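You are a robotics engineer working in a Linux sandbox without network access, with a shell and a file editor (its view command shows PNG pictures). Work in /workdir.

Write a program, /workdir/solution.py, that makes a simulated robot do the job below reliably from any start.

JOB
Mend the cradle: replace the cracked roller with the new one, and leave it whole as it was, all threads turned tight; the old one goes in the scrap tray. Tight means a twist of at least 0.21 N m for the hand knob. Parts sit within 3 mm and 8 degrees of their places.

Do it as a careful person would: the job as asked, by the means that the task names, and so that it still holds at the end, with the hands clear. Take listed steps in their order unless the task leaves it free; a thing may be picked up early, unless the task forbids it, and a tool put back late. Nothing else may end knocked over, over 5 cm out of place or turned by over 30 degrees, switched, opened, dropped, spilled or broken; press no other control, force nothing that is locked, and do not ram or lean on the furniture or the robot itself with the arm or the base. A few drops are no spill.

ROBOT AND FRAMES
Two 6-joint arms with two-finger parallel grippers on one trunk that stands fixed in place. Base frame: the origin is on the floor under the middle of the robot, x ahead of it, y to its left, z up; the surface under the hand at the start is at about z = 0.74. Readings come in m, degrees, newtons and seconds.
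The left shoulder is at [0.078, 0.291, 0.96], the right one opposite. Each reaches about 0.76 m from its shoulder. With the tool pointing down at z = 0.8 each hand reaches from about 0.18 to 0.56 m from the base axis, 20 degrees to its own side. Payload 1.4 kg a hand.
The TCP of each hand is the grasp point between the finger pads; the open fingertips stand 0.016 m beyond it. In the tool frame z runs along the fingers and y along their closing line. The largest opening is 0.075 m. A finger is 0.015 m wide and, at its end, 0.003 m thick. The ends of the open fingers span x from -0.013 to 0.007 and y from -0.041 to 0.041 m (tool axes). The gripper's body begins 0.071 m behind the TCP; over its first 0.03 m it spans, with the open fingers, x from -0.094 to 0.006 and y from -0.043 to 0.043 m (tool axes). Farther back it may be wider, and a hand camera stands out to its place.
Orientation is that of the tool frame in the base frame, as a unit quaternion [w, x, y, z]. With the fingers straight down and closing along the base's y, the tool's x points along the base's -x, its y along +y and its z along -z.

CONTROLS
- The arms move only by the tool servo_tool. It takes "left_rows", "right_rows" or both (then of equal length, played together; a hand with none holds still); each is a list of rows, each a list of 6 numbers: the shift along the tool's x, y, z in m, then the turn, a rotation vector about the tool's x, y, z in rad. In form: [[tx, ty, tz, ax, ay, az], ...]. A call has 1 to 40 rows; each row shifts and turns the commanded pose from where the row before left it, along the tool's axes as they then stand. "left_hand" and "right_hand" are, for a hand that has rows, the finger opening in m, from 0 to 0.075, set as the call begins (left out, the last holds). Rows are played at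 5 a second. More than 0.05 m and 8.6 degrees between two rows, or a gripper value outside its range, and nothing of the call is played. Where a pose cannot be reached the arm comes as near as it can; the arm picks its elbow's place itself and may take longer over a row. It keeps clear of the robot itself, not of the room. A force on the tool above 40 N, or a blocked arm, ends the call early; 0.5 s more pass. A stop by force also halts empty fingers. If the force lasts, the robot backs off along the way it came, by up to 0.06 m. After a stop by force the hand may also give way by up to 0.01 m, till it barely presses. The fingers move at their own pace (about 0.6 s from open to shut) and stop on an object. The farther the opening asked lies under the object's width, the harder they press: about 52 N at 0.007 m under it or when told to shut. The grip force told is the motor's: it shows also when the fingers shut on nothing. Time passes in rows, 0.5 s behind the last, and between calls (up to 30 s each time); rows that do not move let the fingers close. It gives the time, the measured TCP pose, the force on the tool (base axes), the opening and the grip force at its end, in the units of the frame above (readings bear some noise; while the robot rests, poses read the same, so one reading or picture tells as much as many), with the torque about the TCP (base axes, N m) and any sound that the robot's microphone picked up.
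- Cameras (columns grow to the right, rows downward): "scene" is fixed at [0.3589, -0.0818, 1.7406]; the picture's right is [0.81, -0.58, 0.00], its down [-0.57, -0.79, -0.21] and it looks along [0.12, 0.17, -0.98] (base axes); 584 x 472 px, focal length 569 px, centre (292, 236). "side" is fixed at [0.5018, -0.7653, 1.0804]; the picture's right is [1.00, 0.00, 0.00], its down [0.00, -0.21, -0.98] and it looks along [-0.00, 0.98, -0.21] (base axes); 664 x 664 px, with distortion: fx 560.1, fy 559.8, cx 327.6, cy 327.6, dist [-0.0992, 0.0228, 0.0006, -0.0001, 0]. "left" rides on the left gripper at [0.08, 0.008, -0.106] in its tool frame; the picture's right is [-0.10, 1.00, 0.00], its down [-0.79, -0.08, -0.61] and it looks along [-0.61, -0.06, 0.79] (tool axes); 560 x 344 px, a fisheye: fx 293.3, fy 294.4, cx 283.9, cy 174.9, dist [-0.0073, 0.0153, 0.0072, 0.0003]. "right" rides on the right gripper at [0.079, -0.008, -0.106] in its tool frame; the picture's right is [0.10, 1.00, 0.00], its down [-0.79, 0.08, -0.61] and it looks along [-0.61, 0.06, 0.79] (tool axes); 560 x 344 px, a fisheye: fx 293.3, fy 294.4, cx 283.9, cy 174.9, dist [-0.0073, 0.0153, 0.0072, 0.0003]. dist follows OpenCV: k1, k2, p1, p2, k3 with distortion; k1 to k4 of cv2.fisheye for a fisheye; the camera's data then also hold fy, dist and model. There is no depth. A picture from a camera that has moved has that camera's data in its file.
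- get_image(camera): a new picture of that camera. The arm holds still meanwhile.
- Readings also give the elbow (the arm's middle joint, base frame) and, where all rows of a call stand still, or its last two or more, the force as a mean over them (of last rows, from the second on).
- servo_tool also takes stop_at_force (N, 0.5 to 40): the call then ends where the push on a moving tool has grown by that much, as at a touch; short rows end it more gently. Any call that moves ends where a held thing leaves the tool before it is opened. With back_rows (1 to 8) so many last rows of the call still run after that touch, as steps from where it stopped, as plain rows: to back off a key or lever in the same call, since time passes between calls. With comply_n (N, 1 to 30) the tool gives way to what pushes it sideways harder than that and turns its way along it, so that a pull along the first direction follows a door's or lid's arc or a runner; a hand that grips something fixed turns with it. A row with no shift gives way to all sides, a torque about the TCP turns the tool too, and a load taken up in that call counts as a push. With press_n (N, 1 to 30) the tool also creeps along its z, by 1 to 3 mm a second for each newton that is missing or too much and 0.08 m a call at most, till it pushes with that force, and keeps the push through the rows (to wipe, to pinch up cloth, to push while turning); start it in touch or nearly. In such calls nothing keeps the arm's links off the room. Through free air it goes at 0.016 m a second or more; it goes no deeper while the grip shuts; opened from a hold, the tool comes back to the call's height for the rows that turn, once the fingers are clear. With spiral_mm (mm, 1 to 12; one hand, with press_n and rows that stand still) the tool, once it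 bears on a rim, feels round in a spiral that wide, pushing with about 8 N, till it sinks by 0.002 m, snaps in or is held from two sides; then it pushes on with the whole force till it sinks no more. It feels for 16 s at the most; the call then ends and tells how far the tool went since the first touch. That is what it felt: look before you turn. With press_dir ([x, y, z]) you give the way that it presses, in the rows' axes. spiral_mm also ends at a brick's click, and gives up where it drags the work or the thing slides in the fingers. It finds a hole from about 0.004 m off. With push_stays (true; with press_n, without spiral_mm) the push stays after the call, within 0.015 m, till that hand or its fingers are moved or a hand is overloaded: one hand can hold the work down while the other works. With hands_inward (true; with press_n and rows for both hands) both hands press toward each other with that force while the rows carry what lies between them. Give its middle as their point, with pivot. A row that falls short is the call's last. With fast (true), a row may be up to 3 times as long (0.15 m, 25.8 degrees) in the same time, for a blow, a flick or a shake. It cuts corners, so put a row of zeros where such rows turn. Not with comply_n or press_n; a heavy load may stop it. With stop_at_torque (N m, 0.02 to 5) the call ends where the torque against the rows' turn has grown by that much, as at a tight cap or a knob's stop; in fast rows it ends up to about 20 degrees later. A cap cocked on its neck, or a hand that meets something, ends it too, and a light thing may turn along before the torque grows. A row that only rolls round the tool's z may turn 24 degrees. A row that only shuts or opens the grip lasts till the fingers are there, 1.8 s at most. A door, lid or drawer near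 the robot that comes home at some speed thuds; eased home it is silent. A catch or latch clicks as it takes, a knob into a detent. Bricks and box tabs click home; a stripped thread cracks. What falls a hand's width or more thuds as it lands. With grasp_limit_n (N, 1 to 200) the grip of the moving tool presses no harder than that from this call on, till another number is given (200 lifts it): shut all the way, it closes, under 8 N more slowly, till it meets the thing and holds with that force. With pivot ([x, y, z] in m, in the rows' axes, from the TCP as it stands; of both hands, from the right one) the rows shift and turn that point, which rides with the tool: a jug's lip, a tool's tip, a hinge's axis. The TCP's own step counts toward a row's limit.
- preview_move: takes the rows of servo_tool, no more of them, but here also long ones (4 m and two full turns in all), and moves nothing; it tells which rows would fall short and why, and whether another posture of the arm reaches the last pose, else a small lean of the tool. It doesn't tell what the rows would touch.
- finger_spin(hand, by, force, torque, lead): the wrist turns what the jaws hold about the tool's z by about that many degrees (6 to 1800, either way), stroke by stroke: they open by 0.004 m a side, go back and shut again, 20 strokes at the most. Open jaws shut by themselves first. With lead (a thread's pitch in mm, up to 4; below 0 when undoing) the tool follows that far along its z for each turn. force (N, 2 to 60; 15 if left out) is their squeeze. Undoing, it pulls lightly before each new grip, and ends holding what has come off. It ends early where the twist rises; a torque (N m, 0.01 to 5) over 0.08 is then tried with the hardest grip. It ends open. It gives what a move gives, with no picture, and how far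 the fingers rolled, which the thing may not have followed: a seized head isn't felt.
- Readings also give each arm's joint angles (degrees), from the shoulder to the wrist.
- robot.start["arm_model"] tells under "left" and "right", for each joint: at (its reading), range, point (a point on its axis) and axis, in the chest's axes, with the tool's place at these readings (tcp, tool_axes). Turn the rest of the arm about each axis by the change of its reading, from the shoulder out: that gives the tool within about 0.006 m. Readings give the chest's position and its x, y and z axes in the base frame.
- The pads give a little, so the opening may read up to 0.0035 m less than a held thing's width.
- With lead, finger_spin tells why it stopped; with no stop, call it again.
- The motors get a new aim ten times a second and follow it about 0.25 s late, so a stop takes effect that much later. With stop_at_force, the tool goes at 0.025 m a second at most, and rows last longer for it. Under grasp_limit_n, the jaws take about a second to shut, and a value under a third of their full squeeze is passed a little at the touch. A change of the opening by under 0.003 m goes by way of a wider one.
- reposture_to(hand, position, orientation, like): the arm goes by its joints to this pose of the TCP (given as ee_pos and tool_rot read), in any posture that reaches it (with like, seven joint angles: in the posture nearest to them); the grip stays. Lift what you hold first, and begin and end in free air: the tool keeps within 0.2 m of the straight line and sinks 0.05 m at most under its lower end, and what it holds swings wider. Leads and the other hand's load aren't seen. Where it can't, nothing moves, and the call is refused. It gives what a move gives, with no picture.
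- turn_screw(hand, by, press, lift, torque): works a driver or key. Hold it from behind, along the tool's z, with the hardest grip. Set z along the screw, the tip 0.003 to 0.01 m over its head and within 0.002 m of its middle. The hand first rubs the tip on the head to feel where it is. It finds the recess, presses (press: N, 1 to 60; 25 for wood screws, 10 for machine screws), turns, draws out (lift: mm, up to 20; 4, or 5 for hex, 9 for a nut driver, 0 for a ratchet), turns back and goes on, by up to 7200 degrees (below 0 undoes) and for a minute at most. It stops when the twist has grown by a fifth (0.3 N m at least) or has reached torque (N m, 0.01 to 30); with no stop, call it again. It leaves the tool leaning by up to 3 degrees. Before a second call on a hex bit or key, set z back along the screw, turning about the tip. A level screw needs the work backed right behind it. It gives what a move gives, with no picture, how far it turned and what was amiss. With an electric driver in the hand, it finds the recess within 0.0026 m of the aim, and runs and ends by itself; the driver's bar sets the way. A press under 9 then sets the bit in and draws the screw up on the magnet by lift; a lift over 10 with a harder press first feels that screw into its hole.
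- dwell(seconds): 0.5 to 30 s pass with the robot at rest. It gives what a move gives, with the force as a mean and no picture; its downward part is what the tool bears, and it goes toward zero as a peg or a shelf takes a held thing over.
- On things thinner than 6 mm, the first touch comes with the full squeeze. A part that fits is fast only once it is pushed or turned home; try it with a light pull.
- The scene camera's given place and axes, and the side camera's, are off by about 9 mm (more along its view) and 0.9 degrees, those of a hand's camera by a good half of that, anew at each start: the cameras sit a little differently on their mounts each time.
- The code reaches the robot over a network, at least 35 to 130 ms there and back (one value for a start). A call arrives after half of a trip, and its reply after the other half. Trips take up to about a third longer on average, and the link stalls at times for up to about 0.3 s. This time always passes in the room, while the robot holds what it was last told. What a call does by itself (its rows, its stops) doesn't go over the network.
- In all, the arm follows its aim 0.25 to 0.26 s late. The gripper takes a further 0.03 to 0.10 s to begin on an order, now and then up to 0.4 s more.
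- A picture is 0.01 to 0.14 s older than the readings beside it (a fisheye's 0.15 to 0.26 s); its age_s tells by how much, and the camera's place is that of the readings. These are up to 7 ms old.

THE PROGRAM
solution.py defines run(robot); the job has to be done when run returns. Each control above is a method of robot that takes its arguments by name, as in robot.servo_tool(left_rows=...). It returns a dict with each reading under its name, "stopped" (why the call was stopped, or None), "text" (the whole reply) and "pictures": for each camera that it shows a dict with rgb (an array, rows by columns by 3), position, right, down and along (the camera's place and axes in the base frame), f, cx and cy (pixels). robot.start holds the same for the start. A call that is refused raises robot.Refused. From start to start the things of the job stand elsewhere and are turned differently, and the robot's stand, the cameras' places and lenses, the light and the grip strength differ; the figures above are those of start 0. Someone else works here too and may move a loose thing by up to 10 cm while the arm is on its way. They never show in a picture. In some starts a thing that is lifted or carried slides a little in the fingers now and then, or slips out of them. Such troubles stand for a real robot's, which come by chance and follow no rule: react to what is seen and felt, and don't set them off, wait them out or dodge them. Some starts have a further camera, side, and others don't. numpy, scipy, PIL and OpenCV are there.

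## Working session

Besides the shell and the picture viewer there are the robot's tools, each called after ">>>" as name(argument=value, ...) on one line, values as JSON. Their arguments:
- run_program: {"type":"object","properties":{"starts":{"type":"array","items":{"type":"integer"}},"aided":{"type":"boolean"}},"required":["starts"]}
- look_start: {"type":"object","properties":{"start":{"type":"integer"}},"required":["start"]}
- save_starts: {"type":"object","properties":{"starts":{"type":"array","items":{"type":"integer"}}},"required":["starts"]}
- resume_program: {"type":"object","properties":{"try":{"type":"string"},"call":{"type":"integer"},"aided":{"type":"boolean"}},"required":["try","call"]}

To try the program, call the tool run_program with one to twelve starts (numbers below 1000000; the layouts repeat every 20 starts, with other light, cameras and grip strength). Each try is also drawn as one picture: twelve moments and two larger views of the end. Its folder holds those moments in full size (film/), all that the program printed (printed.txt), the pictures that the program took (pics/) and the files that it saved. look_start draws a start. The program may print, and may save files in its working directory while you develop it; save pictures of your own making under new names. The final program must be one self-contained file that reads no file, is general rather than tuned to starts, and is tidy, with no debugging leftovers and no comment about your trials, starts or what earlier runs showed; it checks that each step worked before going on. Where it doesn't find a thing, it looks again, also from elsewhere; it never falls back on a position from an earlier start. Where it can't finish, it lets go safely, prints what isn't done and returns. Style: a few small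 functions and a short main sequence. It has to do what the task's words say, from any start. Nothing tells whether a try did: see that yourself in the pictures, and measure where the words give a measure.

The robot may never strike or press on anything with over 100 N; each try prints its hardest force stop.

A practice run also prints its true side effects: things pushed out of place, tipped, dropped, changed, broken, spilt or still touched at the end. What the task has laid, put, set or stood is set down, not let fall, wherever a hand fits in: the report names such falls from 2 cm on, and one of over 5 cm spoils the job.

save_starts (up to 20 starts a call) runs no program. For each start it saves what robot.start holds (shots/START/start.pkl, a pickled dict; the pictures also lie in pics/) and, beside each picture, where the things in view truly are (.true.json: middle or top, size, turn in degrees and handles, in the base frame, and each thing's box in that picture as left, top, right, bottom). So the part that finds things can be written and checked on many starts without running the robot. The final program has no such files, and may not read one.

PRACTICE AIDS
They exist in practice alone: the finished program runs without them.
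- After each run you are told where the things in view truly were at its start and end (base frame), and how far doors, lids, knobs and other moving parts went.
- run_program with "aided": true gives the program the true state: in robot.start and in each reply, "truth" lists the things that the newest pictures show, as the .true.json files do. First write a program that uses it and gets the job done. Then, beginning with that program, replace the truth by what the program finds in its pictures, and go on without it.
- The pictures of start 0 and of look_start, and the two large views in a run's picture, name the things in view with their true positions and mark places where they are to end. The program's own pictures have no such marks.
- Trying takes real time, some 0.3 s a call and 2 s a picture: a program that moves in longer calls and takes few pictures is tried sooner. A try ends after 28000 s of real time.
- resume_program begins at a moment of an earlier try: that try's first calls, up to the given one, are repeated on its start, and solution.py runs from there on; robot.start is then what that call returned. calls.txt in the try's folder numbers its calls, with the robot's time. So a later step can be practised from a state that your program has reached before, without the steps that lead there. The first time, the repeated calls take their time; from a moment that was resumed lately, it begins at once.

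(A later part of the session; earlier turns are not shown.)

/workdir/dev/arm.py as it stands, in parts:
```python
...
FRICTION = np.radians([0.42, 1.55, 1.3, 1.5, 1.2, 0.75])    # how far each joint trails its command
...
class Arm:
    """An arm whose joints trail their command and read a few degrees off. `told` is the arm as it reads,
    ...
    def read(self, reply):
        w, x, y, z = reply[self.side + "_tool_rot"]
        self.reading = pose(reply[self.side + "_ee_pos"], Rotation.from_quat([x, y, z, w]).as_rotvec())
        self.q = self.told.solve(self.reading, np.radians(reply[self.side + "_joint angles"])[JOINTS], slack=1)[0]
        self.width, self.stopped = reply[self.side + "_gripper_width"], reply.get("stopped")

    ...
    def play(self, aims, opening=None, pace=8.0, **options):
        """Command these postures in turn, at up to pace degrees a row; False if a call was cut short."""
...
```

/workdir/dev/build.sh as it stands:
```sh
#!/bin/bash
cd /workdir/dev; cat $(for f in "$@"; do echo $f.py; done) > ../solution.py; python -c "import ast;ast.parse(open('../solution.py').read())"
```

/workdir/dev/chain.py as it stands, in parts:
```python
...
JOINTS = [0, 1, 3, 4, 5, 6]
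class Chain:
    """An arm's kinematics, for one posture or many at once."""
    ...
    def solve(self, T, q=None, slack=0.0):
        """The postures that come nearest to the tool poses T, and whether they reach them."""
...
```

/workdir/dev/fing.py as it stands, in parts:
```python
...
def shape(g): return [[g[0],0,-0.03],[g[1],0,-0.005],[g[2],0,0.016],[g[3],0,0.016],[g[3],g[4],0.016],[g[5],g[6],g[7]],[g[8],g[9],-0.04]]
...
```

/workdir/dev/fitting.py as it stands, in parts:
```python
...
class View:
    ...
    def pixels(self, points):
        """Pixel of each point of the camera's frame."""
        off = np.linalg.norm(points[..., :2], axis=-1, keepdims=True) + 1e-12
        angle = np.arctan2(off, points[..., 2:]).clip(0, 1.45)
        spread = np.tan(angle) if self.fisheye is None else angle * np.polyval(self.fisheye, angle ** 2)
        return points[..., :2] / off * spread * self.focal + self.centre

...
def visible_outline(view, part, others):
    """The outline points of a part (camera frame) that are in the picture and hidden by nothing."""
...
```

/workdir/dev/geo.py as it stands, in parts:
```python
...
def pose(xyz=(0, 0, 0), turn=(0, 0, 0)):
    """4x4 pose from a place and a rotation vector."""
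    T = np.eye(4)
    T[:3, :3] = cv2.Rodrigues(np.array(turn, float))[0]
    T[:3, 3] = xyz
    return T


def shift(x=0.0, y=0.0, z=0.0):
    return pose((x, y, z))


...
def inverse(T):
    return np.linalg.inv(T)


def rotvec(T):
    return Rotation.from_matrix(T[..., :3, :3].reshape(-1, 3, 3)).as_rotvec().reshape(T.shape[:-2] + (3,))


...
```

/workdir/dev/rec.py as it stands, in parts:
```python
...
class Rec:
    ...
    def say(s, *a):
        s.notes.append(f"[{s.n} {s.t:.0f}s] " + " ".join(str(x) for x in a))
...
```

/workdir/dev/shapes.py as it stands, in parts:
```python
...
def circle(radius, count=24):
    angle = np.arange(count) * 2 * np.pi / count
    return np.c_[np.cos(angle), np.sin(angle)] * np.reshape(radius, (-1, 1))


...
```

>>> run_program(starts=[0,1,2,3,4,5,7,9,10,12,17,19], aided=true)

```text
start 0: the program ran to its end; ended at 133 s after 99 calls; force stops 0; side effects: none; picture: runs/007_start0/film.png
truly, at the start (base frame, m): roller cradle middle [0.475, 0.062, 0.775], turned -28.0 degrees; roller middle [0.426, 0.088, 0.782], turned -28.0 degrees; roller middle [0.745, -0.065, 0.764], turned -24.0 degrees; roller middle [0.524, 0.035, 0.782], turned -28.0 degrees; keeper frame middle [0.475, 0.062, 0.807], turned -28.0 degrees; hand knob middle [0.385, 0.11, 0.806], turned -28.0 degrees; hand knob middle [0.565, 0.013, 0.806], turned -28.0 degrees; cracked roller middle [0.475, 0.062, 0.782], turned -28.0 degrees; turn scrap top [0.322, 0.246, 0.744], turned -60.0 degrees; scrap tray middle [0.322, 0.246, 0.757], turned -60.0 degrees
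truly, at the end (base frame, m): roller cradle middle [0.475, 0.062, 0.775], turned -28.0 degrees; roller middle [0.426, 0.088, 0.782], turned -28.0 degrees; roller middle [0.745, -0.065, 0.764], turned -24.0 degrees; roller middle [0.524, 0.035, 0.782], turned -28.0 degrees; keeper frame middle [0.475, 0.062, 0.807], turned -28.0 degrees; hand knob middle [0.385, 0.11, 0.806], turned -28.0 degrees; hand knob middle [0.565, 0.013, 0.806], turned -28.0 degrees; cracked roller middle [0.475, 0.062, 0.782], turned -28.0 degrees; turn scrap top [0.322, 0.246, 0.744], turned -60.0 degrees; scrap tray middle [0.322, 0.246, 0.757], turned -60.0 degrees

start 1: the program ran to its end; ended at 139 s after 99 calls; force stops 0; side effects: none; picture: runs/007_start1/film.png
truly, at the start (base frame, m): roller cradle middle [0.479, 0.114, 0.775], turned -22.0 degrees; roller middle [0.427, 0.134, 0.782], turned -22.0 degrees; roller middle [0.586, -0.117, 0.764], turned -137.0 degrees; roller middle [0.53, 0.093, 0.782], turned -22.0 degrees; keeper frame middle [0.479, 0.114, 0.807], turned -22.0 degrees; hand knob middle [0.384, 0.152, 0.806], turned -22.0 degrees; hand knob middle [0.573, 0.076, 0.806], turned -22.0 degrees; cracked roller middle [0.479, 0.114, 0.782], turned -22.0 degrees; turn scrap top [0.264, 0.291, 0.744], turned -84.0 degrees; scrap tray middle [0.264, 0.291, 0.757], turned -84.0 degrees; roller leaflet middle [0.681, 0.311, 0.873], turned -36.0 degrees
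truly, at the end (base frame, m): roller cradle middle [0.478, 0.106, 0.775], turned -21.0 degrees; roller middle [0.425, 0.125, 0.782], turned -21.0 degrees; roller middle [0.586, -0.117, 0.764], turned -137.0 degrees; roller middle [0.529, 0.086, 0.782], turned -21.0 degrees; keeper frame middle [0.478, 0.106, 0.807], turned -21.0 degrees; hand knob middle [0.382, 0.142, 0.806], turned -21.0 degrees; hand knob middle [0.573, 0.069, 0.806], turned -21.0 degrees; cracked roller middle [0.477, 0.106, 0.782], turned -21.0 degrees; turn scrap top [0.264, 0.291, 0.744], turned -84.0 degrees; scrap tray middle [0.264, 0.291, 0.757], turned -84.0 degrees

start 2: the program ran to its end; ended at 133 s after 99 calls; force stops 0; side effects: none; picture: runs/007_start2/film.png
truly, at the start (base frame, m): roller cradle middle [0.443, -0.042, 0.775], turned -1.0 degrees; roller middle [0.387, -0.041, 0.782], turned -1.0 degrees; roller middle [0.742, -0.207, 0.767], turned -145.0 degrees; roller middle [0.499, -0.043, 0.782], turned -1.0 degrees; keeper frame middle [0.443, -0.042, 0.807], turned -1.0 degrees; hand knob middle [0.341, -0.04, 0.806], turned -1.0 degrees; hand knob middle [0.545, -0.044, 0.806], turned -1.0 degrees; cracked roller middle [0.443, -0.042, 0.782], turned -1.0 degrees; turn scrap top [0.301, 0.195, 0.744], turned -51.0 degrees; scrap tray middle [0.301, 0.195, 0.757], turned -51.0 degrees; roller leaflet middle [0.674, 0.199, 0.873], turned -34.0 degrees
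truly, at the end (base frame, m): roller cradle middle [0.443, -0.042, 0.775], turned -1.0 degrees; roller middle [0.387, -0.041, 0.782], turned -1.0 degrees; roller middle [0.742, -0.207, 0.767], turned -145.0 degrees; roller middle [0.5, -0.044, 0.782], turned -1.0 degrees; keeper frame middle [0.443, -0.042, 0.807], turned -1.0 degrees; hand knob middle [0.341, -0.04, 0.806], turned -1.0 degrees; hand knob middle [0.545, -0.044, 0.806], turned -1.0 degrees; cracked roller middle [0.443, -0.043, 0.782], turned -2.0 degrees; turn scrap top [0.301, 0.195, 0.744], turned -51.0 degrees; scrap tray middle [0.301, 0.195, 0.757], turned -51.0 degrees

start 3: the program ran to its end; ended at 111 s after 99 calls; force stops 1, the hardest at 40 N; side effects: none; picture: runs/007_start3/film.png
truly, at the start (base frame, m): roller cradle middle [0.498, 0.052, 0.775], turned -7.0 degrees; roller middle [0.442, 0.059, 0.782], turned -7.0 degrees; roller middle [0.755, -0.112, 0.767], turned 85.0 degrees; roller middle [0.553, 0.045, 0.782], turned -7.0 degrees; keeper frame middle [0.498, 0.052, 0.807], turned -7.0 degrees; hand knob middle [0.396, 0.065, 0.806], turned -7.0 degrees; hand knob middle [0.599, 0.039, 0.806], turned -7.0 degrees; cracked roller middle [0.498, 0.052, 0.782], turned -7.0 degrees; turn scrap top [0.23, 0.396, 0.744], turned -67.0 degrees; scrap tray middle [0.23, 0.396, 0.757], turned -67.0 degrees; spares tray middle [0.677, -0.129, 0.746], turned -30.0 degrees
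truly, at the end (base frame, m): roller cradle middle [0.498, 0.052, 0.775], turned -7.0 degrees; roller middle [0.442, 0.059, 0.782], turned -7.0 degrees; roller middle [0.755, -0.112, 0.767], turned 85.0 degrees; roller middle [0.553, 0.045, 0.782], turned -7.0 degrees; keeper frame middle [0.498, 0.052, 0.807], turned -7.0 degrees; hand knob middle [0.396, 0.065, 0.806], turned -7.0 degrees; hand knob middle [0.599, 0.039, 0.806], turned -7.0 degrees; cracked roller middle [0.498, 0.052, 0.782], turned -7.0 degrees; turn scrap top [0.23, 0.396, 0.744], turned -67.0 degrees; spares tray middle [0.677, -0.129, 0.746], turned -30.0 degrees; roller leaflet middle [0.773, 0.293, 0.873], turned -34.0 degrees; scrap tray middle [0.23, 0.396, 0.757], turned -67.0 degrees

start 4: the program ran to its end; ended at 132 s after 99 calls; force stops 0; side effects: none; picture: runs/007_start4/film.png
truly, at the start (base frame, m): roller cradle middle [0.427, 0.111, 0.775], turned -33.0 degrees; roller middle [0.38, 0.141, 0.782], turned -33.0 degrees; roller middle [0.629, -0.034, 0.764], turned 48.0 degrees; roller middle [0.474, 0.08, 0.782], turned -33.0 degrees; keeper frame middle [0.427, 0.111, 0.807], turned -33.0 degrees; hand knob middle [0.341, 0.166, 0.806], turned -33.0 degrees; hand knob middle [0.512, 0.055, 0.806], turned -33.0 degrees; cracked roller middle [0.427, 0.111, 0.782], turned -33.0 degrees; turn scrap top [0.233, 0.237, 0.744], turned -28.0 degrees; scrap tray middle [0.233, 0.237, 0.757], turned -28.0 degrees; roller leaflet middle [0.702, 0.176, 0.873], turned -42.0 degrees
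truly, at the end (base frame, m): roller cradle middle [0.431, 0.092, 0.775], turned -25.0 degrees; roller middle [0.381, 0.115, 0.782], turned -26.0 degrees; roller middle [0.629, -0.034, 0.764], turned 48.0 degrees; roller middle [0.482, 0.068, 0.782], turned -25.0 degrees; keeper frame middle [0.431, 0.092, 0.807], turned -25.0 degrees; hand knob middle [0.339, 0.135, 0.806], turned -25.0 degrees; hand knob middle [0.524, 0.048, 0.806], turned -25.0 degrees; cracked roller middle [0.432, 0.091, 0.782], turned -25.0 degrees; turn scrap top [0.233, 0.237, 0.744], turned -28.0 degrees; scrap tray middle [0.233, 0.237, 0.757], turned -28.0 degrees

start 5: the program ran to its end; ended at 138 s after 99 calls; force stops 0; side effects: none; picture: runs/007_start5/film.png
truly, at the start (base frame, m): roller cradle middle [0.489, 0.133, 0.775], turned -72.0 degrees; roller middle [0.472, 0.186, 0.782], turned -72.0 degrees; roller middle [0.748, -0.184, 0.767], turned 99.0 degrees; roller middle [0.507, 0.08, 0.782], turned -72.0 degrees; keeper frame middle [0.489, 0.133, 0.807], turned -72.0 degrees; hand knob middle [0.458, 0.23, 0.806], turned -72.0 degrees; hand knob middle [0.521, 0.036, 0.806], turned -72.0 degrees; cracked roller middle [0.489, 0.133, 0.782], turned -72.0 degrees; turn scrap top [0.283, 0.277, 0.744], turned -17.0 degrees; scrap tray middle [0.283, 0.277, 0.757], turned -17.0 degrees; roller leaflet middle [0.71, 0.303, 0.873], turned -37.0 degrees
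truly, at the end (base frame, m): roller cradle middle [0.489, 0.133, 0.775], turned -72.0 degrees; roller middle [0.472, 0.186, 0.782], turned -72.0 degrees; roller middle [0.748, -0.184, 0.767], turned 99.0 degrees; roller middle [0.507, 0.08, 0.782], turned -72.0 degrees; keeper frame middle [0.489, 0.133, 0.807], turned -72.0 degrees; hand knob middle [0.458, 0.23, 0.806], turned -72.0 degrees; hand knob middle [0.521, 0.036, 0.806], turned -72.0 degrees; cracked roller middle [0.489, 0.133, 0.782], turned -72.0 degrees; turn scrap top [0.283, 0.277, 0.744], turned -17.0 degrees; scrap tray middle [0.283, 0.277, 0.757], turned -17.0 degrees

start 7: the program ran to its end; ended at 67 s after 51 calls; force stops 0; side effects: none; picture: runs/007_start7/film.png
truly, at the start (base frame, m): roller cradle middle [0.467, -0.368, 0.775], turned -81.0 degrees; roller middle [0.458, -0.312, 0.782], turned -81.0 degrees; roller middle [0.5, -0.654, 0.764], turned -80.0 degrees; roller middle [0.475, -0.423, 0.782], turned -81.0 degrees; keeper frame middle [0.467, -0.368, 0.807], turned -81.0 degrees; hand knob middle [0.451, -0.267, 0.806], turned -81.0 degrees; hand knob middle [0.482, -0.468, 0.806], turned -81.0 degrees; cracked roller middle [0.467, -0.368, 0.782], turned -81.0 degrees; turn scrap top [0.46, 0.079, 0.744], turned -108.0 degrees; scrap tray middle [0.46, 0.079, 0.757], turned -108.0 degrees; spares tray middle [0.44, -0.565, 0.746], turned -90.0 degrees
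truly, at the end (base frame, m): roller cradle middle [0.467, -0.368, 0.775], turned -81.0 degrees; roller middle [0.458, -0.312, 0.782], turned -81.0 degrees; roller middle [0.5, -0.654, 0.764], turned -80.0 degrees; roller middle [0.475, -0.423, 0.782], turned -81.0 degrees; keeper frame middle [0.467, -0.368, 0.807], turned -81.0 degrees; hand knob middle [0.451, -0.267, 0.806], turned -81.0 degrees; hand knob middle [0.482, -0.468, 0.806], turned -81.0 degrees; cracked roller middle [0.467, -0.368, 0.782], turned -81.0 degrees; turn scrap top [0.46, 0.079, 0.744], turned -108.0 degrees; spares tray middle [0.44, -0.565, 0.746], turned -90.0 degrees

start 9: the program ran to its end; ended at 134 s after 99 calls; force stops 1, the hardest at 40 N; side effects: none; picture: runs/007_start9/film.png
truly, at the start (base frame, m): roller cradle middle [0.504, 0.057, 0.775], turned -24.0 degrees; roller middle [0.453, 0.08, 0.782], turned -24.0 degrees; roller middle [0.746, -0.235, 0.767], turned -168.0 degrees; roller middle [0.556, 0.035, 0.782], turned -24.0 degrees; keeper frame middle [0.504, 0.057, 0.807], turned -24.0 degrees; hand knob middle [0.411, 0.098, 0.806], turned -24.0 degrees; hand knob middle [0.598, 0.016, 0.806], turned -24.0 degrees; cracked roller middle [0.504, 0.057, 0.782], turned -24.0 degrees; turn scrap top [0.269, 0.165, 0.744], turned -51.0 degrees; scrap tray middle [0.269, 0.165, 0.757], turned -51.0 degrees
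truly, at the end (base frame, m): roller cradle middle [0.504, 0.057, 0.775], turned -24.0 degrees; roller middle [0.453, 0.08, 0.782], turned -24.0 degrees; roller middle [0.746, -0.235, 0.767], turned -168.0 degrees; roller middle [0.556, 0.035, 0.782], turned -24.0 degrees; keeper frame middle [0.504, 0.057, 0.807], turned -24.0 degrees; hand knob middle [0.411, 0.098, 0.806], turned -24.0 degrees; hand knob middle [0.598, 0.016, 0.806], turned -24.0 degrees; cracked roller middle [0.504, 0.057, 0.782], turned -24.0 degrees; turn scrap top [0.269, 0.165, 0.744], turned -51.0 degrees; scrap tray middle [0.269, 0.165, 0.757], turned -51.0 degrees; roller leaflet middle [0.66, 0.301, 0.873], turned -40.0 degrees; spares tray middle [0.734, -0.166, 0.746], turned -36.0 degrees

start 10: the program ran to its end; ended at 133 s after 99 calls; force stops 0; side effects: none; picture: runs/007_start10/film.png
truly, at the start (base frame, m): roller cradle middle [0.287, -0.238, 0.775], turned -95.0 degrees; roller middle [0.292, -0.182, 0.782], turned -95.0 degrees; roller middle [0.327, -0.528, 0.768], turned 0.0 degrees; roller middle [0.283, -0.293, 0.782], turned -95.0 degrees; keeper frame middle [0.287, -0.238, 0.807], turned -95.0 degrees; hand knob middle [0.296, -0.136, 0.806], turned -95.0 degrees; hand knob middle [0.279, -0.339, 0.806], turned -95.0 degrees; cracked roller middle [0.287, -0.238, 0.782], turned -95.0 degrees; turn scrap top [0.357, 0.102, 0.744], turned -102.0 degrees; scrap tray middle [0.357, 0.102, 0.757], turned -102.0 degrees; spares tray middle [0.353, -0.564, 0.746], turned -84.0 degrees; roller leaflet middle [0.645, -0.156, 0.873], turned -71.0 degrees
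truly, at the end (base frame, m): roller cradle middle [0.288, -0.237, 0.775], turned -95.0 degrees; roller middle [0.292, -0.182, 0.782], turned -95.0 degrees; roller middle [0.327, -0.528, 0.768], turned 0.0 degrees; roller middle [0.283, -0.294, 0.782], turned -95.0 degrees; keeper frame middle [0.288, -0.237, 0.807], turned -95.0 degrees; hand knob middle [0.296, -0.136, 0.806], turned -101.0 degrees; hand knob middle [0.279, -0.339, 0.806], turned -95.0 degrees; cracked roller middle [0.287, -0.238, 0.782], turned -95.0 degrees; turn scrap top [0.357, 0.102, 0.744], turned -102.0 degrees; spares tray middle [0.353, -0.564, 0.746], turned -84.0 degrees

start 12: the program ran to its end; ended at 132 s after 99 calls; force stops 0; side effects: none; picture: runs/007_start12/film.png
truly, at the start (base frame, m): roller cradle middle [0.493, 0.039, 0.775], turned -9.0 degrees; roller middle [0.438, 0.048, 0.782], turned -9.0 degrees; roller middle [0.785, -0.209, 0.767], turned -130.0 degrees; roller middle [0.549, 0.031, 0.782], turned -9.0 degrees; keeper frame middle [0.493, 0.039, 0.807], turned -9.0 degrees; hand knob middle [0.392, 0.055, 0.806], turned -9.0 degrees; hand knob middle [0.594, 0.024, 0.806], turned -9.0 degrees; cracked roller middle [0.493, 0.039, 0.782], turned -9.0 degrees; turn scrap top [0.258, 0.178, 0.744], turned -55.0 degrees; scrap tray middle [0.258, 0.178, 0.757], turned -55.0 degrees
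truly, at the end (base frame, m): roller cradle middle [0.493, 0.037, 0.775], turned -8.0 degrees; roller middle [0.437, 0.046, 0.782], turned -8.0 degrees; roller middle [0.785, -0.209, 0.767], turned -130.0 degrees; roller middle [0.548, 0.029, 0.782], turned -8.0 degrees; keeper frame middle [0.493, 0.037, 0.807], turned -8.0 degrees; hand knob middle [0.392, 0.052, 0.806], turned -8.0 degrees; hand knob middle [0.594, 0.022, 0.806], turned -8.0 degrees; cracked roller middle [0.492, 0.038, 0.782], turned -8.0 degrees; turn scrap top [0.258, 0.178, 0.744], turned -55.0 degrees; scrap tray middle [0.258, 0.178, 0.757], turned -55.0 degrees

start 17: the program ran to its end; ended at 133 s after 99 calls; force stops 0; side effects: none; picture: runs/007_start17/film.png
truly, at the start (base frame, m): roller cradle middle [0.491, -0.075, 0.775], turned -39.0 degrees; roller middle [0.448, -0.039, 0.782], turned -39.0 degrees; roller middle [0.611, -0.22, 0.764], turned -51.0 degrees; roller middle [0.534, -0.111, 0.782], turned -39.0 degrees; keeper frame middle [0.491, -0.075, 0.807], turned -39.0 degrees; hand knob middle [0.412, -0.01, 0.806], turned -39.0 degrees; hand knob middle [0.57, -0.14, 0.806], turned -39.0 degrees; cracked roller middle [0.491, -0.075, 0.782], turned -39.0 degrees; turn scrap top [0.193, 0.196, 0.744], turned -74.0 degrees; scrap tray middle [0.193, 0.196, 0.757], turned -74.0 degrees; spares tray middle [0.693, -0.252, 0.746], turned -57.0 degrees
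truly, at the end (base frame, m): roller cradle middle [0.491, -0.075, 0.775], turned -39.0 degrees; roller middle [0.447, -0.039, 0.782], turned -39.0 degrees; roller middle [0.611, -0.22, 0.764], turned -51.0 degrees; roller middle [0.534, -0.111, 0.782], turned 141.0 degrees; keeper frame middle [0.491, -0.075, 0.807], turned -39.0 degrees; hand knob middle [0.412, -0.01, 0.806], turned -39.0 degrees; hand knob middle [0.57, -0.14, 0.806], turned -39.0 degrees; cracked roller middle [0.492, -0.075, 0.782], turned -39.0 degrees; turn scrap top [0.193, 0.196, 0.744], turned -74.0 degrees; scrap tray middle [0.193, 0.196, 0.757], turned -74.0 degrees

start 19: the program ran to its end; ended at 66 s after 51 calls; force stops 0; side effects: none; picture: runs/007_start19/film.png
truly, at the start (base frame, m): roller cradle middle [0.361, -0.275, 0.775], turned -31.0 degrees; roller middle [0.314, -0.246, 0.782], turned -31.0 degrees; roller middle [0.439, -0.707, 0.767], turned -151.0 degrees; roller middle [0.409, -0.304, 0.782], turned -31.0 degrees; keeper frame middle [0.361, -0.275, 0.807], turned -31.0 degrees; hand knob middle [0.274, -0.222, 0.806], turned -31.0 degrees; hand knob middle [0.448, -0.328, 0.806], turned -31.0 degrees; cracked roller middle [0.361, -0.275, 0.782], turned -31.0 degrees; turn scrap top [0.35, 0.007, 0.744], turned -78.0 degrees; scrap tray middle [0.35, 0.007, 0.757], turned -78.0 degrees; roller leaflet middle [0.665, -0.451, 0.873], turned -99.0 degrees; spares tray middle [0.356, -0.674, 0.746], turned -82.0 degrees
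truly, at the end (base frame, m): roller cradle middle [0.361, -0.275, 0.775], turned -31.0 degrees; roller middle [0.314, -0.246, 0.782], turned -31.0 degrees; roller middle [0.439, -0.707, 0.767], turned -151.0 degrees; roller middle [0.409, -0.304, 0.782], turned -31.0 degrees; keeper frame middle [0.361, -0.275, 0.807], turned -31.0 degrees; hand knob middle [0.274, -0.222, 0.806], turned -31.0 degrees; hand knob middle [0.448, -0.328, 0.806], turned -31.0 degrees; cracked roller middle [0.361, -0.275, 0.782], turned -31.0 degrees; turn scrap top [0.35, 0.007, 0.744], turned -78.0 degrees; spares tray middle [0.356, -0.674, 0.746], turned -82.0 degrees
```

```bash
cd /workdir; for s in 4 3; do cat runs/007_start$s/notes.txt; done; grep -h STOP runs/007*/notes.txt
```

```text
[1 3s] parked [0.18 0.49 1.02] [0.25 1.29 1.55 1.7  1.   0.71]
[2 6s] parked [ 0.18 -0.49  1.02] [0.56 1.49 1.06 1.39 1.15 1.11]
[7 13s] left 5 miss [6.11 4.64 3.23 2.68] lead [0.25 1.4  1.1  1.35 1.06 0.92]
[12 18s] left 3 miss [3.79 1.   0.77 0.75] lead [0.46 1.93 1.88 1.72 0.76 0.72]
[17 24s] left 0 miss [4.45 2.92 4.28 3.57] lead [0.34 1.6  1.03 1.2  0.74 0.6 ]
[22 30s] left 25 miss [1.4  0.47 1.19 1.31] lead [0.25 1.56 0.98 1.24 0.82 0.98]
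[27 35s] left 0 miss [2.66 1.64 0.54 0.87] lead [0.25 1.45 0.78 1.09 0.87 0.9 ]
[32 40s] left 10 miss [2.36 0.66 4.06 1.82] lead [0.25 1.42 0.82 1.04 0.81 0.92]
[37 48s] left 10 miss [1.92 1.86 1.21 1.23] lead [0.25 1.61 0.87 1.23 0.77 0.85]
[42 54s] left 0 miss [1.07 0.78 2.25 1.42] lead [0.4  1.64 1.02 1.32 0.84 0.85]
[44 56s]   step (0, 0, 0.02) [-0.7  1.2 -0.9  0.  -0.  -0. ]
[45 58s]   step (0, 0, -0.02) [-2.7   1.8  -2.8   0.22  0.42  0.11]
[46 58s]   step (0.002, 0, 0) [-1.3   2.3   0.4   0.25  0.06 -0.11]
[47 60s]   step (0, 0.002, 0) [-1.1   1.3  -2.1  -0.03  0.36  0.  ]
[48 60s]   step (0, 0, 0.002) [ 0.6  -0.3   1.7   0.03 -0.36 -0.  ]
[49 61s]   step (-0.002, 0, 0) [ 2.5  -2.5   1.1  -0.39 -0.61 -0.22]
[50 63s]   step (0, 0, -0.015) [-0.3  -0.4  -0.7   0.03  0.11  0.  ]
[55 77s] right 17 miss [9.26 3.91 2.76 0.88] lead [0.4  1.52 1.62 1.78 1.02 0.56]
[60 82s] right 18 miss [12.65  3.5   1.58  2.57] lead [0.66 1.97 1.38 1.64 0.96 0.83]
[65 88s] right 15 miss [5.2  9.02 4.16 4.8 ] lead [0.45 1.51 0.78 1.14 0.98 0.76]
[70 93s] right 25 miss [5.87 5.9  5.07 1.22] lead [0.25 1.53 1.41 1.13 0.89 0.83]
[75 97s] right 18 miss [10.9  15.2   1.8   4.61] lead [0.25 1.25 0.78 0.9  1.09 0.76]
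[80 103s] right 13 miss [6.97 3.46 5.67 9.64] lead [0.29 1.73 0.78 1.21 1.08 0.73]
[85 111s] right 16 miss [2.15 1.86 1.53 4.98] lead [0.25 1.75 0.84 1.12 1.01 0.93]
[90 117s] right 18 miss [2.98 2.9  1.84 1.71] lead [0.38 1.9  1.4  0.92 0.9  0.92]
[92 119s]   step (0, 0, 0.02) [ 4.    4.2   5.5   1.35 -1.32  0.02]
[93 121s]   step (0, 0, -0.02) [-0.4   0.    0.2   0.09  0.06 -0.03]
[94 122s]   step (0.002, 0, 0) [1.6  0.9  0.1  0.05 0.12 0.18]
[95 123s]   step (0, 0.002, 0) [-1.2   1.3   0.4  -0.16  0.07 -0.06]
[96 124s]   step (0, 0, 0.002) [-0.7  -0.6  -0.7  -0.05  0.1   0.01]
[97 125s]   step (-0.002, 0, 0) [-1.6  -4.4  -7.7  -1.02  0.95 -0.19]
[98 126s]   step (0, 0, -0.015) [-0.1   0.7  -3.5  -0.2   0.16 -0.  ]
[1 3s] parked [0.18 0.49 1.02] [0.3  1.64 1.43 1.03 0.91 0.72]
[2 6s] parked [ 0.18 -0.49  1.02] [0.52 1.2  1.1  1.14 0.97 0.93]
[7 14s] left 11 miss [11.94 13.15  5.21  2.95] lead [0.34 1.59 1.29 1.26 0.72 0.69]
[12 20s] left 18 miss [2.18 8.56 4.59 2.01] lead [0.42 1.73 1.1  1.05 0.82 0.84]
[17 26s] left 0 miss [5.31 4.15 3.39 2.2 ] lead [0.25 1.82 1.15 1.93 0.94 0.96]
[22 32s] left 25 miss [3.23 0.77 8.09 1.44] lead [0.25 1.82 1.05 1.03 0.93 0.87]
[27 36s] left 9 miss [10.31 21.73 21.34  4.82] lead [0.3  1.53 0.78 2.55 1.29 1.24]
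[32 42s] left 10 miss [20.23  1.54  7.98  5.15] lead [0.25 1.66 1.03 2.42 1.15 0.83]
[37 50s] left 13 miss [9.28 8.39 0.98 8.95] lead [0.25 1.78 0.78 0.9  0.97 0.81]
[42 55s] left 9 miss [4.76 2.62 1.82 3.65] lead [0.52 1.41 0.78 0.9  0.99 0.89]
[44 57s]   step (0, 0, 0.02) [ 31.9  -17.8   -0.4   -4.34  -7.45  -0.18]
[45 59s]   step (0, 0, -0.02) [-29.4   16.1   -4.7    4.09   6.79  -0.06]
[46 60s]   step (0.002, 0, 0) [-8.4   5.    3.2   0.72  1.83  0.01]
[47 61s]   step (0, 0.002, 0) [-1.9  -0.4  -4.1   0.4   0.61  0.03]
[48 62s]   step (0, 0, 0.002) [ 3.7  -2.1  16.9  -1.12 -1.96  0.08]
[49 63s]   step (-0.002, 0, 0) [ 0.   -2.8   4.6  -0.27 -0.65 -0.24]
[50 65s]   step (0, 0, -0.015) [-0.4   0.2  -3.1   0.06  0.22 -0.01]
[51 66s] STOP stopped in row 4 (left hand): the force on the tool passed its limit at 40 N (the readings are from after the stop); the commanded pose is now the measured one
[55 74s] right 20 miss [118.97 150.47 151.32 151.31] lead [0.71 0.93 2.21 2.55 1.03 1.27]
[60 77s] right 24 miss [132.2  132.27 132.24 132.11] lead [0.71 2.63 2.21 2.55 0.72 1.27]
[65 80s] right 12 miss [183.85 183.79 183.83 183.78] lead [0.71 0.93 0.78 2.55 2.04 1.27]
[70 84s] right 25 miss [123.71 123.64 123.67 123.59] lead [0.71 2.63 2.21 2.55 2.04 1.27]
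[75 87s] right 21 miss [173.3  173.24 173.27 173.16] lead [0.71 2.27 0.78 0.9  2.04 1.27]
[80 90s] right 10 miss [179.17 179.07 179.12 179.25] lead [0.71 2.43 0.78 2.55 2.04 1.27]
[85 94s] right 22 miss [139.83 131.28 131.23 131.14] lead [0.71 0.93 2.21 2.55 0.72 1.27]
[90 97s] right 21 miss [142.02 141.96 141.87 141.88] lead [0.71 2.63 0.78 2.55 1.04 1.27]
[92 99s]   step (0, 0, 0.02) [-16.5   -6.8   10.    -1.49   3.4   -0.05]
[93 101s]   step (0, 0, -0.02) [-1.8  -0.4  13.3   0.47 -0.74 -0.33]
[94 102s]   step (0.002, 0, 0) [-1.   -2.6   0.1  -0.25  0.32 -0.35]
[95 103s]   step (0, 0.002, 0) [ 0.4   3.4   7.1   0.69 -0.56 -2.17]
[96 104s]   step (0, 0, 0.002) [-0.2  -0.1  -0.9   0.01  0.   -0.11]
[97 105s]   step (-0.002, 0, 0) [-3.7  -0.7  -6.1  -0.27  1.27 -1.26]
[98 106s]   step (0, 0, -0.015) [ 1.    0.5   2.5   0.19 -0.67 -0.12]
[51 66s] STOP stopped in row 4 (left hand): the force on the tool passed its limit at 40 N (the readings are from after the stop); the commanded pose is now the measured one
[99 134s] STOP stopped in row 5 (right hand): the force on the tool passed its limit at 40 N (the readings are from after the stop); the commanded pose is now the measured one
```

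View /workdir/runs/007_start4/film.png

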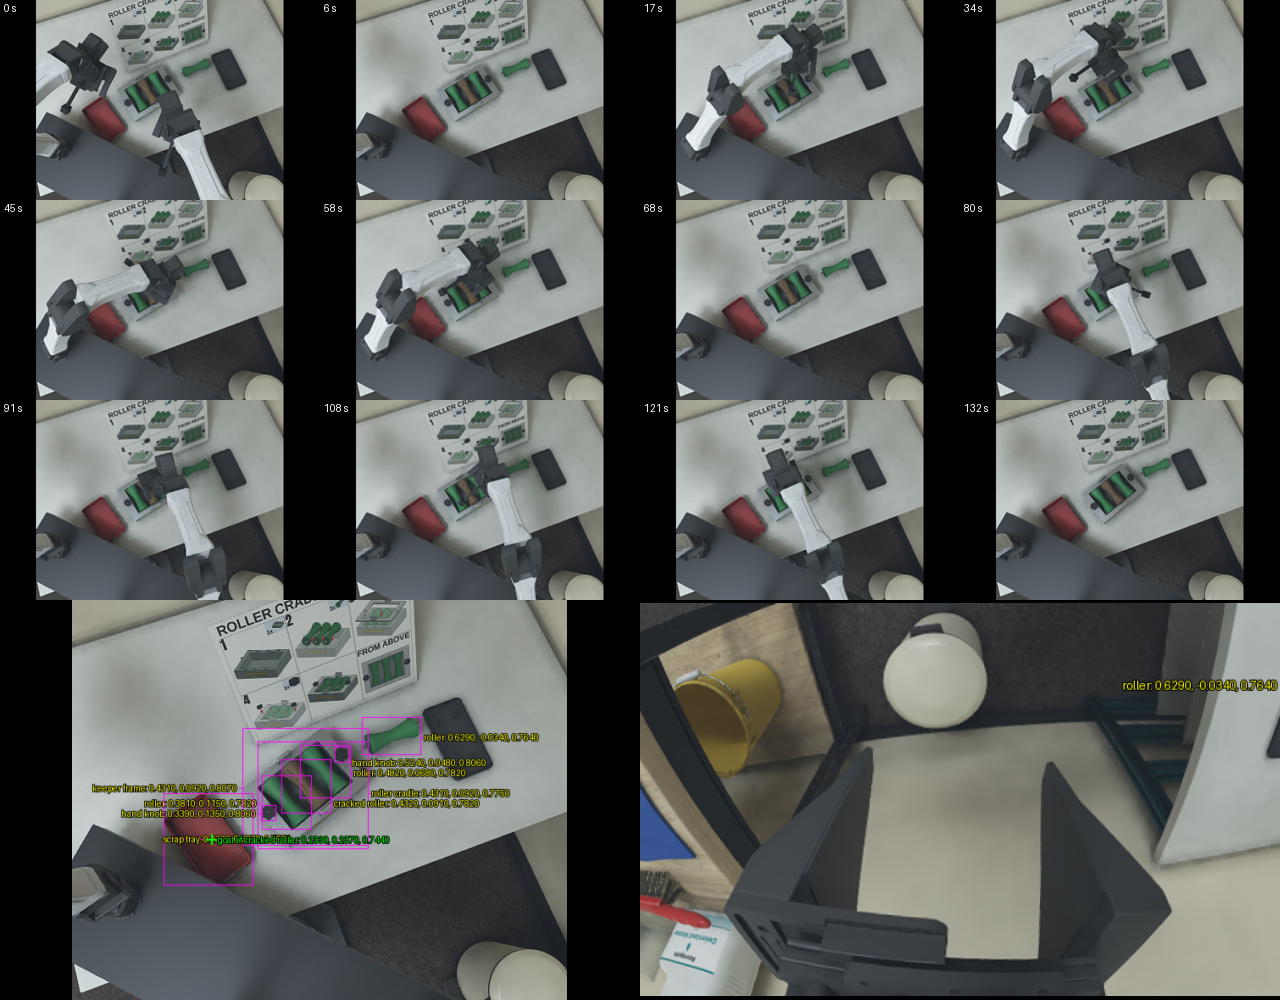

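```bash
cd /workdir/dev; cat > dv.py <<'E'
for _f in('head','geo','chain','arm','shapes','fitting','things'): exec(open(f'/workdir/dev/{_f}.py').read())
import pickle,glob,time,sys,json
np.set_printoptions(precision=2,suppress=True,linewidth=220)
def qp(r,s):
    q=r[s+'_tool_rot']; T=shift(*r[s+'_ee_pos']); T[:3,:3]=Rotation.from_quat(q[1:]+q[:1]).as_matrix(); return T
def draw(view,rgb,parts,hiding=(),sc=2,im=None,col=(0,0,255)):
    if im is None: im=cv2.resize(rgb[...,::-1],None,fx=sc,fy=sc,interpolation=cv2.INTER_CUBIC)
    for p in parts:
        if not p.paint: continue
        P,_=visible_outline(view,p,list(parts)+list(hiding))
        for u in view.pixels(P): cv2.circle(im,tuple(((u+.5)*sc*16-8).astype(int)),11,col,-1,cv2.LINE_AA,4)
    return im
def grid(ims,cols,name='/workdir/v/a.png'):
    ims=list(ims); H=max(i.shape[0] for i in ims); W=max(i.shape[1] for i in ims)
    ims=[np.pad(i,((0,H-i.shape[0]),(0,W-i.shape[1]),(0,0))) for i in ims]
    while len(ims)%cols: ims.append(ims[0]*0)
    cv2.imwrite(name,np.vstack([np.hstack(ims[i:i+cols]) for i in range(0,len(ims),cols)]))
def load(run):
    L=pickle.load(open(glob.glob(f'/workdir/runs/{run}/log.pkl')[0],'rb'))
    for n,kw,r in L[1:]:
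        for p in r.get('pictures',{}).values(): p['rgb']=cv2.imdecode(p['rgb'],1)
    return L
def shots(L):
    last=L[0][2]
    for i,(t,kw,r) in enumerate(L):
        if 'left_ee_pos' in r: last=r
        if i:
            for c,p in r.get('pictures',{}).items(): yield i,c,p,last,r.get('truth')
def err(A, B): return np.r_[(A[:3, 3] - B[:3, 3]) * 1000, np.degrees(rotvec(A @ inverse(B)))]
def history(L,side):
    """true commanded posture (assuming it starts at the first reading) and readings"""
    ch=Chain(L[0][2],side); C=qp(L[0][2],side); q=ch.rest.copy(); c=q.copy(); out=[]
    for i,(n,kw,r) in enumerate(L):
        if kw.get(side+'_rows'):
            for row in kw[side+'_rows']:
                C=C@pose(row[:3],row[3:]); c=ch.solve(C,c,slack=1)[0]
            q=ch.solve(qp(r,side),np.radians(r[side+'_joint angles'])[JOINTS],slack=1)[0]
            if r['stopped']: C=qp(r,side); c=q
            out.append((i,np.degrees(c),np.degrees(q),np.array(r[side+'_joint angles'])[JOINTS],len(kw[side+'_rows']),r))
    return out
E
cat > t4.py <<'E'
exec(open('/workdir/dev/dv.py').read())
L=load(sys.argv[1]); H=history(L,sys.argv[2])
for a,b in list(zip(H,H[1:]))[int(sys.argv[3]):int(sys.argv[4])]:
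    print('%3d'%b[0],b[4],'dc',b[1]-a[1],'dq',b[2]-a[2],'sl',b[1]-b[2],'q3 %.0f'%b[2][2], 'rd',b[3]-b[2])
E
python t4.py 007_start4 left 0 16;echo;  python t4.py 007_start4 right 4 24; python - <<'E'
exec(open('/workdir/dev/dv.py').read())
L=load('007_start4'); print(L[60][2]['text']);print(L[59][2]['text'])
E
```

```text
  4 17 dc [ 85.7   35.67 -23.49 -16.54   1.99   1.05] dq [ 85.37  36.5  -26.58 -12.69   0.09  -0.88] sl [ 0.26 -1.86  1.29 -1.94  1.1   1.27] q3 70 rd [ 0.02 -0.02  0.03  0.01  0.11 -0.03]
  5 2 dc [-0.51 -0.63 -3.09 -0.35 -0.01  0.36] dq [-0.28 -1.01 -0.2  -1.33  0.25  0.52] sl [ 0.02 -1.47 -1.6  -0.97  0.84  1.11] q3 69 rd [-0.01  0.19 -0.28  0.23 -0.05 -0.05]
  6 2 dc [ 0.74  3.17 -0.05  3.72  0.03  0.44] dq [ 0.33  0.34 -0.74  1.58 -0.    0.47] sl [ 0.44  1.35 -0.91  1.18  0.87  1.08] q3 69 rd [ 0.07 -0.05 -0.03  0.06 -0.04  0.08]
  7 2 dc [-0.6   0.04  2.92 -2.78  0.06 -0.22] dq [-0.24  0.1   0.7  -0.08  0.06  0.12] sl [ 0.08  1.29  1.31 -1.52  0.88  0.74] q3 69 rd [ 0.01 -0.05 -0.03  0.04  0.   -0.04]
  9 7 dc [ -2.78  20.07 -32.45  14.25  -2.31  41.55] dq [ -2.44  19.82 -29.81  11.4   -0.55  40.99] sl [-0.26  1.54 -1.33  1.33 -0.89  1.3 ] q3 40 rd [ 0.05 -0.27  0.48 -0.27 -0.05 -0.02]
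 10 2 dc [-0.33  0.39 -0.74  0.32  2.12  0.24] dq [-0.23 -0.1   0.08 -0.08  0.49  0.79] sl [-0.36  2.03 -2.15  1.73  0.74  0.75] q3 40 rd [-0.02 -0.07 -0.   -0.08 -0.04 -0.02]
 11 2 dc [-0.1   0.5  -0.84  0.4  -1.7  -2.08] dq [-0.08  0.44 -0.84  0.38 -0.27 -0.65] sl [-0.38  2.09 -2.15  1.75 -0.69 -0.68] q3 39 rd [-0.04 -0.11  0.14 -0.16 -0.07  0.03]
 12 2 dc [-0.02  0.06  0.14  0.02  1.57  1.3 ] dq [-0.05 -0.06  0.11 -0.02  0.25  0.06] sl [-0.35  2.21 -2.12  1.79  0.63  0.56] q3 39 rd [ 0.01 -0.05  0.03 -0.04 -0.02 -0.02]
 14 13 dc [  7.51 -32.86  52.91 -20.61   0.07 -82.93] dq [  6.59 -29.24  49.95 -17.18  -0.11 -81.47] sl [ 0.57 -1.4   0.84 -1.64  0.81 -0.9 ] q3 89 rd [ 0.02 -0.1   0.08 -0.06 -0.01 -0.05]
 15 2 dc [ 0.01  3.88 -3.82  1.95  0.19 -0.21] dq [ 0.12  0.6  -1.24 -0.17  0.05 -0.54] sl [ 0.46  1.88 -1.74  0.47  0.96 -0.57] q3 88 rd [-0.   -0.   -0.08  0.01  0.04 -0.01]
 16 2 dc [-0.92 -3.32  2.84  1.52  0.14  1.65] dq [-0.2   0.1   0.48  0.77  0.34  0.46] sl [-0.26 -1.54  0.62  1.21  0.75  0.62] q3 88 rd [-0.    0.   -0.06  0.13  0.    0.03]
 17 2 dc [ 0.81 -0.23 -2.52 -3.31 -1.84 -1.32] dq [ 0.13 -0.42 -0.47 -0.91 -0.38 -0.12] sl [ 0.42 -1.34 -1.42 -1.18 -0.71 -0.58] q3 88 rd [ 0.07  0.03  0.01 -0.06  0.08  0.05]
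 19 8 dc [  7.73 -11.89  25.63 -33.28  20.84  49.13] dq [  7.6  -11.9   23.57 -33.08  18.97  46.98] sl [ 0.54 -1.33  0.63 -1.38  1.17  1.56] q3 111 rd [ 0.07  0.03 -0.06  0.02  0.01  0.07]
 20 2 dc [ 0.15  0.11 -1.18 -0.1   0.4   0.98] dq [ 0.24  0.04 -0.06 -0.11  0.66  1.5 ] sl [ 0.44 -1.26 -0.48 -1.37  0.92  1.05] q3 111 rd [ 0.02 -0.01  0.01  0.03 -0.15 -0.03]
 21 2 dc [-0.83 -0.11 -0.33  0.09 -1.87 -2.19] dq [-0.27 -0.1  -0.02 -0.01 -0.21 -0.25] sl [-0.12 -1.27 -0.78 -1.27 -0.75 -0.88] q3 111 rd [-0.01 -0.01  0.03  0.04 -0.04 -0.08]
 22 2 dc [ 0.74  0.85 -0.03  0.23 -0.06 -0.26] dq [ 0.36 -0.02  0.05 -0.05 -0.09 -0.23] sl [ 0.26 -0.4  -0.86 -0.99 -0.72 -0.91] q3 111 rd [-0.07  0.01 -0.02  0.09 -0.05  0.05]

 57 6 dc [ -3.3   -5.1   14.44 -12.71   1.02 -41.87] dq [ -2.12  -1.12  10.2   -8.73   1.01 -40.18] sl [-0.4  -1.64  0.13 -1.14  1.09 -1.43] q3 43 rd [-0.01  0.1  -0.11  0.17  0.06 -0.04]
 58 2 dc [-0.4  -1.01 -3.34  3.54 -0.72 -1.7 ] dq [-0.18 -1.35 -0.47  0.18  0.07 -2.09] sl [-0.61 -1.31 -2.73  2.21  0.3  -1.04] q3 42 rd [-0.02 -0.05  0.06 -0.01 -0.01 -0.05]
 59 2 dc [-0.22  3.61  0.78  0.09 -1.33  2.55] dq [-0.31  0.12  0.02  0.09 -0.19  0.62] sl [-0.52  2.18 -1.97  2.22 -0.84  0.89] q3 42 rd [-0.01 -0.08  0.14 -0.   -0.02 -0.08]
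 60 2 dc [ 1.2   0.49  0.54 -0.07  0.85 -2.17] dq [ 0.33  0.04 -0.09  0.16  0.09 -0.5 ] sl [ 0.34  2.62 -1.34  1.98 -0.07 -0.78] q3 42 rd [ 0.05 -0.12  0.33 -0.27  0.1   0.02]
 62 12 dc [ 5.44  0.36 -2.56  4.09 -2.77 85.16] dq [ 5.41  1.68 -2.77  4.82 -1.93 83.09] sl [ 0.38  1.3  -1.12  1.25 -0.91  1.3 ] q3 39 rd [-0.05 -0.19  0.31 -0.19 -0.08  0.03]
 63 2 dc [-1.32 -3.98  3.44 -3.33 -0.07  0.42] dq [-0.42 -0.78  2.44 -1.01 -0.12  0.87] sl [-0.52 -1.9  -0.11 -1.07 -0.86  0.84] q3 42 rd [-0.03 -0.12  0.27 -0.18  0.05 -0.04]
 64 2 dc [ 0.26 -0.64 -2.19 -0.03  0.47 -2.09] dq [ 0.   -0.76 -0.89 -0.55  0.09 -0.36] sl [-0.26 -1.78 -1.41 -0.54 -0.48 -0.88] q3 41 rd [-0.03  0.14 -0.24  0.18 -0.04 -0.08]
 65 2 dc [ 0.21  1.62  1.85  2.32 -0.42 -0.08] dq [ 0.04 -0.11  1.53  0.06 -0.06 -0.29] sl [-0.1  -0.05 -1.1   1.72 -0.84 -0.68] q3 42 rd [ 0.02  0.15 -0.17  0.12 -0.08  0.01]
 67 7 dc [-11.36 -12.4   24.1  -24.79 -17.26 -45.74] dq [-11.18 -10.7   22.91 -21.81 -16.73 -45.27] sl [-0.28 -1.76  0.09 -1.26 -1.38 -1.15] q3 65 rd [ 0.    0.05 -0.08  0.03 -0.05 -0.03]
 68 2 dc [ 0.92  3.06  0.1  -0.04 -0.24 -0.61] dq [ 0.39  0.23 -0.28 -0.04 -0.7  -1.04] sl [ 0.25  1.08  0.47 -1.26 -0.92 -0.72] q3 65 rd [ 0.02 -0.08  0.19 -0.13 -0.05  0.01]
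 69 2 dc [-0.67  0.28  0.47 -0.06  2.22  2.12] dq [-0.28 -0.14  0.33 -0.25  0.3   0.46] sl [-0.14  1.5   0.61 -1.07  1.    0.94] q3 65 rd [-0.    0.06 -0.14  0.12 -0.05 -0.05]
 70 2 dc [ 0.63  0.42  0.14  2.45  0.13 -0.18] dq [ 0.31  0.58 -0.29  0.61  0.28 -0.06] sl [0.19 1.34 1.03 0.78 0.85 0.82] q3 65 rd [-0.01 -0.02  0.15 -0.09 -0.03  0.01]
 72 5 dc [ 15.75  14.42 -30.64  20.82  34.95   9.86] dq [ 16.06  15.04 -29.92  20.    34.41   9.82] sl [-0.12  0.71  0.31  1.6   1.38  0.87] q3 35 rd [ 0.03 -0.26  0.57 -0.38  0.06 -0.  ]
 73 2 dc [-0.79 -2.91  4.1  -0.53  0.44 -0.24] dq [-0.27 -0.63  5.08 -0.37  0.68 -0.08] sl [-0.64 -1.56 -0.66  1.44  1.15  0.7 ] q3 40 rd [-0.   -0.03 -0.01  0.08  0.09  0.08]
 74 2 dc [-0.01 -0.26 -3.97  0.74 -2.2   0.22] dq [-0.05 -0.03 -3.16  0.79 -0.12  0.24] sl [-0.61 -1.8  -1.48  1.39 -0.94  0.68] q3 37 rd [ 0.04 -0.2   0.35 -0.21  0.01 -0.07]
 75 2 dc [ 0.34 -0.38  2.6  -2.33 -0.13 -1.64] dq [ 0.06 -0.6   2.06 -0.52 -0.04 -0.11] sl [-0.32 -1.58 -0.94 -0.42 -1.02 -0.85] q3 39 rd [-0.02 -0.    0.09  0.02 -0.05 -0.06]
 77 11 dc [  2.32  -2.51   4.44   2.44 -16.03 -70.8 ] dq [  1.51  -1.6    2.32   1.11 -16.11 -70.63] sl [ 0.48 -2.5   1.18  0.91 -0.94 -1.01] q3 42 rd [-0.03  0.09 -0.14  0.11 -0.04 -0.02]
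 78 2 dc [ 0.59 -0.81  1.89 -2.18  0.2  -0.16] dq [ 0.7  -0.03  0.08  0.42 -0.07 -0.53] sl [ 0.37 -3.28  2.99 -1.69 -0.67 -0.65] q3 42 rd [ 0.07 -0.18  0.48 -0.32  0.03  0.11]
 79 2 dc [-1.1  -0.75  1.73 -0.76  1.02  1.68] dq [-0.33 -1.43  3.38 -0.93  0.17  0.18] sl [-0.4  -2.6   1.34 -1.52  0.18  0.86] q3 45 rd [ 0.   -0.15  0.3  -0.19  0.06  0.03]
 80 2 dc [ 0.98  4.11 -4.53  2.03 -1.12  0.19] dq [ 0.41  0.59 -3.    0.11 -0.07  0.25] sl [ 0.17  0.92 -0.19  0.4  -0.86  0.81] q3 42 rd [-0.01 -0.04  0.1  -0.    0.03 -0.12]
time_s: 81.6
left_ee_pos: [0.1785, 0.4875, 1.0185]
left_tool_rot: [0.006, -0.495, 0.869, -0.004]
left_wrist_force: [1.2, 0.9, 1.9]
left_wrist_torque: [0.07, 0.0, 0.02]
left_gripper_width: 0.0748
left_finger_force: 0.1
left_joint angles: [-58.5, -1.2, 0.0, 97.0, 83.8, 89.2, 0.9]
left_elbow: [0.0665, 0.3133, 1.2244]
right_ee_pos: [0.4508, 0.057, 0.9062]
right_tool_rot: [0.157, -0.684, 0.712, -0.004]
right_wrist_force: [-0.4, -1.2, 1.6]
right_wrist_torque: [0.0, -0.04, -0.01]
right_gripper_width: 0.075
right_finger_force: 0.0
right_joint angles: [46.0, 54.4, 0.0, 42.5, 65.0, 91.2, -41.9]
right_elbow: [0.2229, -0.1319, 1.1153]
right joints allow a turn about the tool's z of: [160.0, -70.0]
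chest position: [-0.0, -0.0001, 0.96]
chest axes: [[1.0, 0.0, 0.0], [0.0, 1.0, 0.0], [0.0, 0.0, 1.0]]
time_s: 80.6
left_ee_pos: [0.1785, 0.4876, 1.0185]
left_tool_rot: [0.006, -0.495, 0.869, -0.004]
left_wrist_force: [1.9, 2.3, 1.2]
left_wrist_torque: [0.05, 0.02, 0.05]
left_gripper_width: 0.0748
left_finger_force: 0.1
left_joint angles: [-58.5, -1.2, 0.0, 97.0, 83.8, 89.2, 0.9]
left_elbow: [0.0665, 0.3133, 1.2244]
right_ee_pos: [0.4526, 0.0552, 0.9061]
right_tool_rot: [0.158, -0.679, 0.717, -0.003]
right_wrist_force: [0.2, 0.4, 0.9]
right_wrist_torque: [-0.02, -0.02, 0.03]
right_gripper_width: 0.075
right_finger_force: 0.0
right_joint angles: [45.6, 54.4, 0.0, 42.4, 65.1, 91.0, -41.5]
right_elbow: [0.2228, -0.1319, 1.1142]
right joints allow a turn about the tool's z of: [160.0, -70.0]
chest position: [-0.0, -0.0001, 0.96]
chest axes: [[1.0, 0.0, 0.0], [0.0, 1.0, 0.0], [0.0, 0.0, 1.0]]
```

```bash
cd /workdir/dev; cat > ex7.py <<'E'

DOWN = np.diag([-1.0, 1, -1, 1])
def job(R):
    a = Arm(R, "right"); rng = np.random.default_rng(0)
    for q0 in ([-40, 45, 45, 50, 90, 0], [-40, 15, 85, 70, 90, 0]):
        q0 = np.radians(q0); a.play([q0, q0]); R.say(a.reading[:3, 3])
        amp = FRICTION + np.radians([.4, .6, .8, .8, .6, .6]); sg = np.array([1, 1, -1, 1, 1, 1])
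        for s in np.r_[np.linspace(0, 1, 5), np.linspace(1, -1, 13)[1:], np.linspace(-1, 1, 13)[1:]]:
            a.play([q0 + amp * s * sg])
        d = 1
        for n in (1, 2, 4, 8, 16):
            for k in range(4):
                d = -d; sg2 = sg if k < 2 else np.ones(6)
                goal = q0 + (FRICTION + np.radians(rng.uniform(.2, 1.5, 6))) * d * sg2
                a.play(list(np.linspace(a.aim, goal, n + 1)[1:]))
                if k == 1: a.play([goal] * 5)
E
./build.sh head geo chain arm shapes fitting things rec ex7; python fake.py 2
```

```text
[1 4s] [ 0.5  -0.66  1.  ]
[56 75s] [ 0.33 -0.53  0.99]
```

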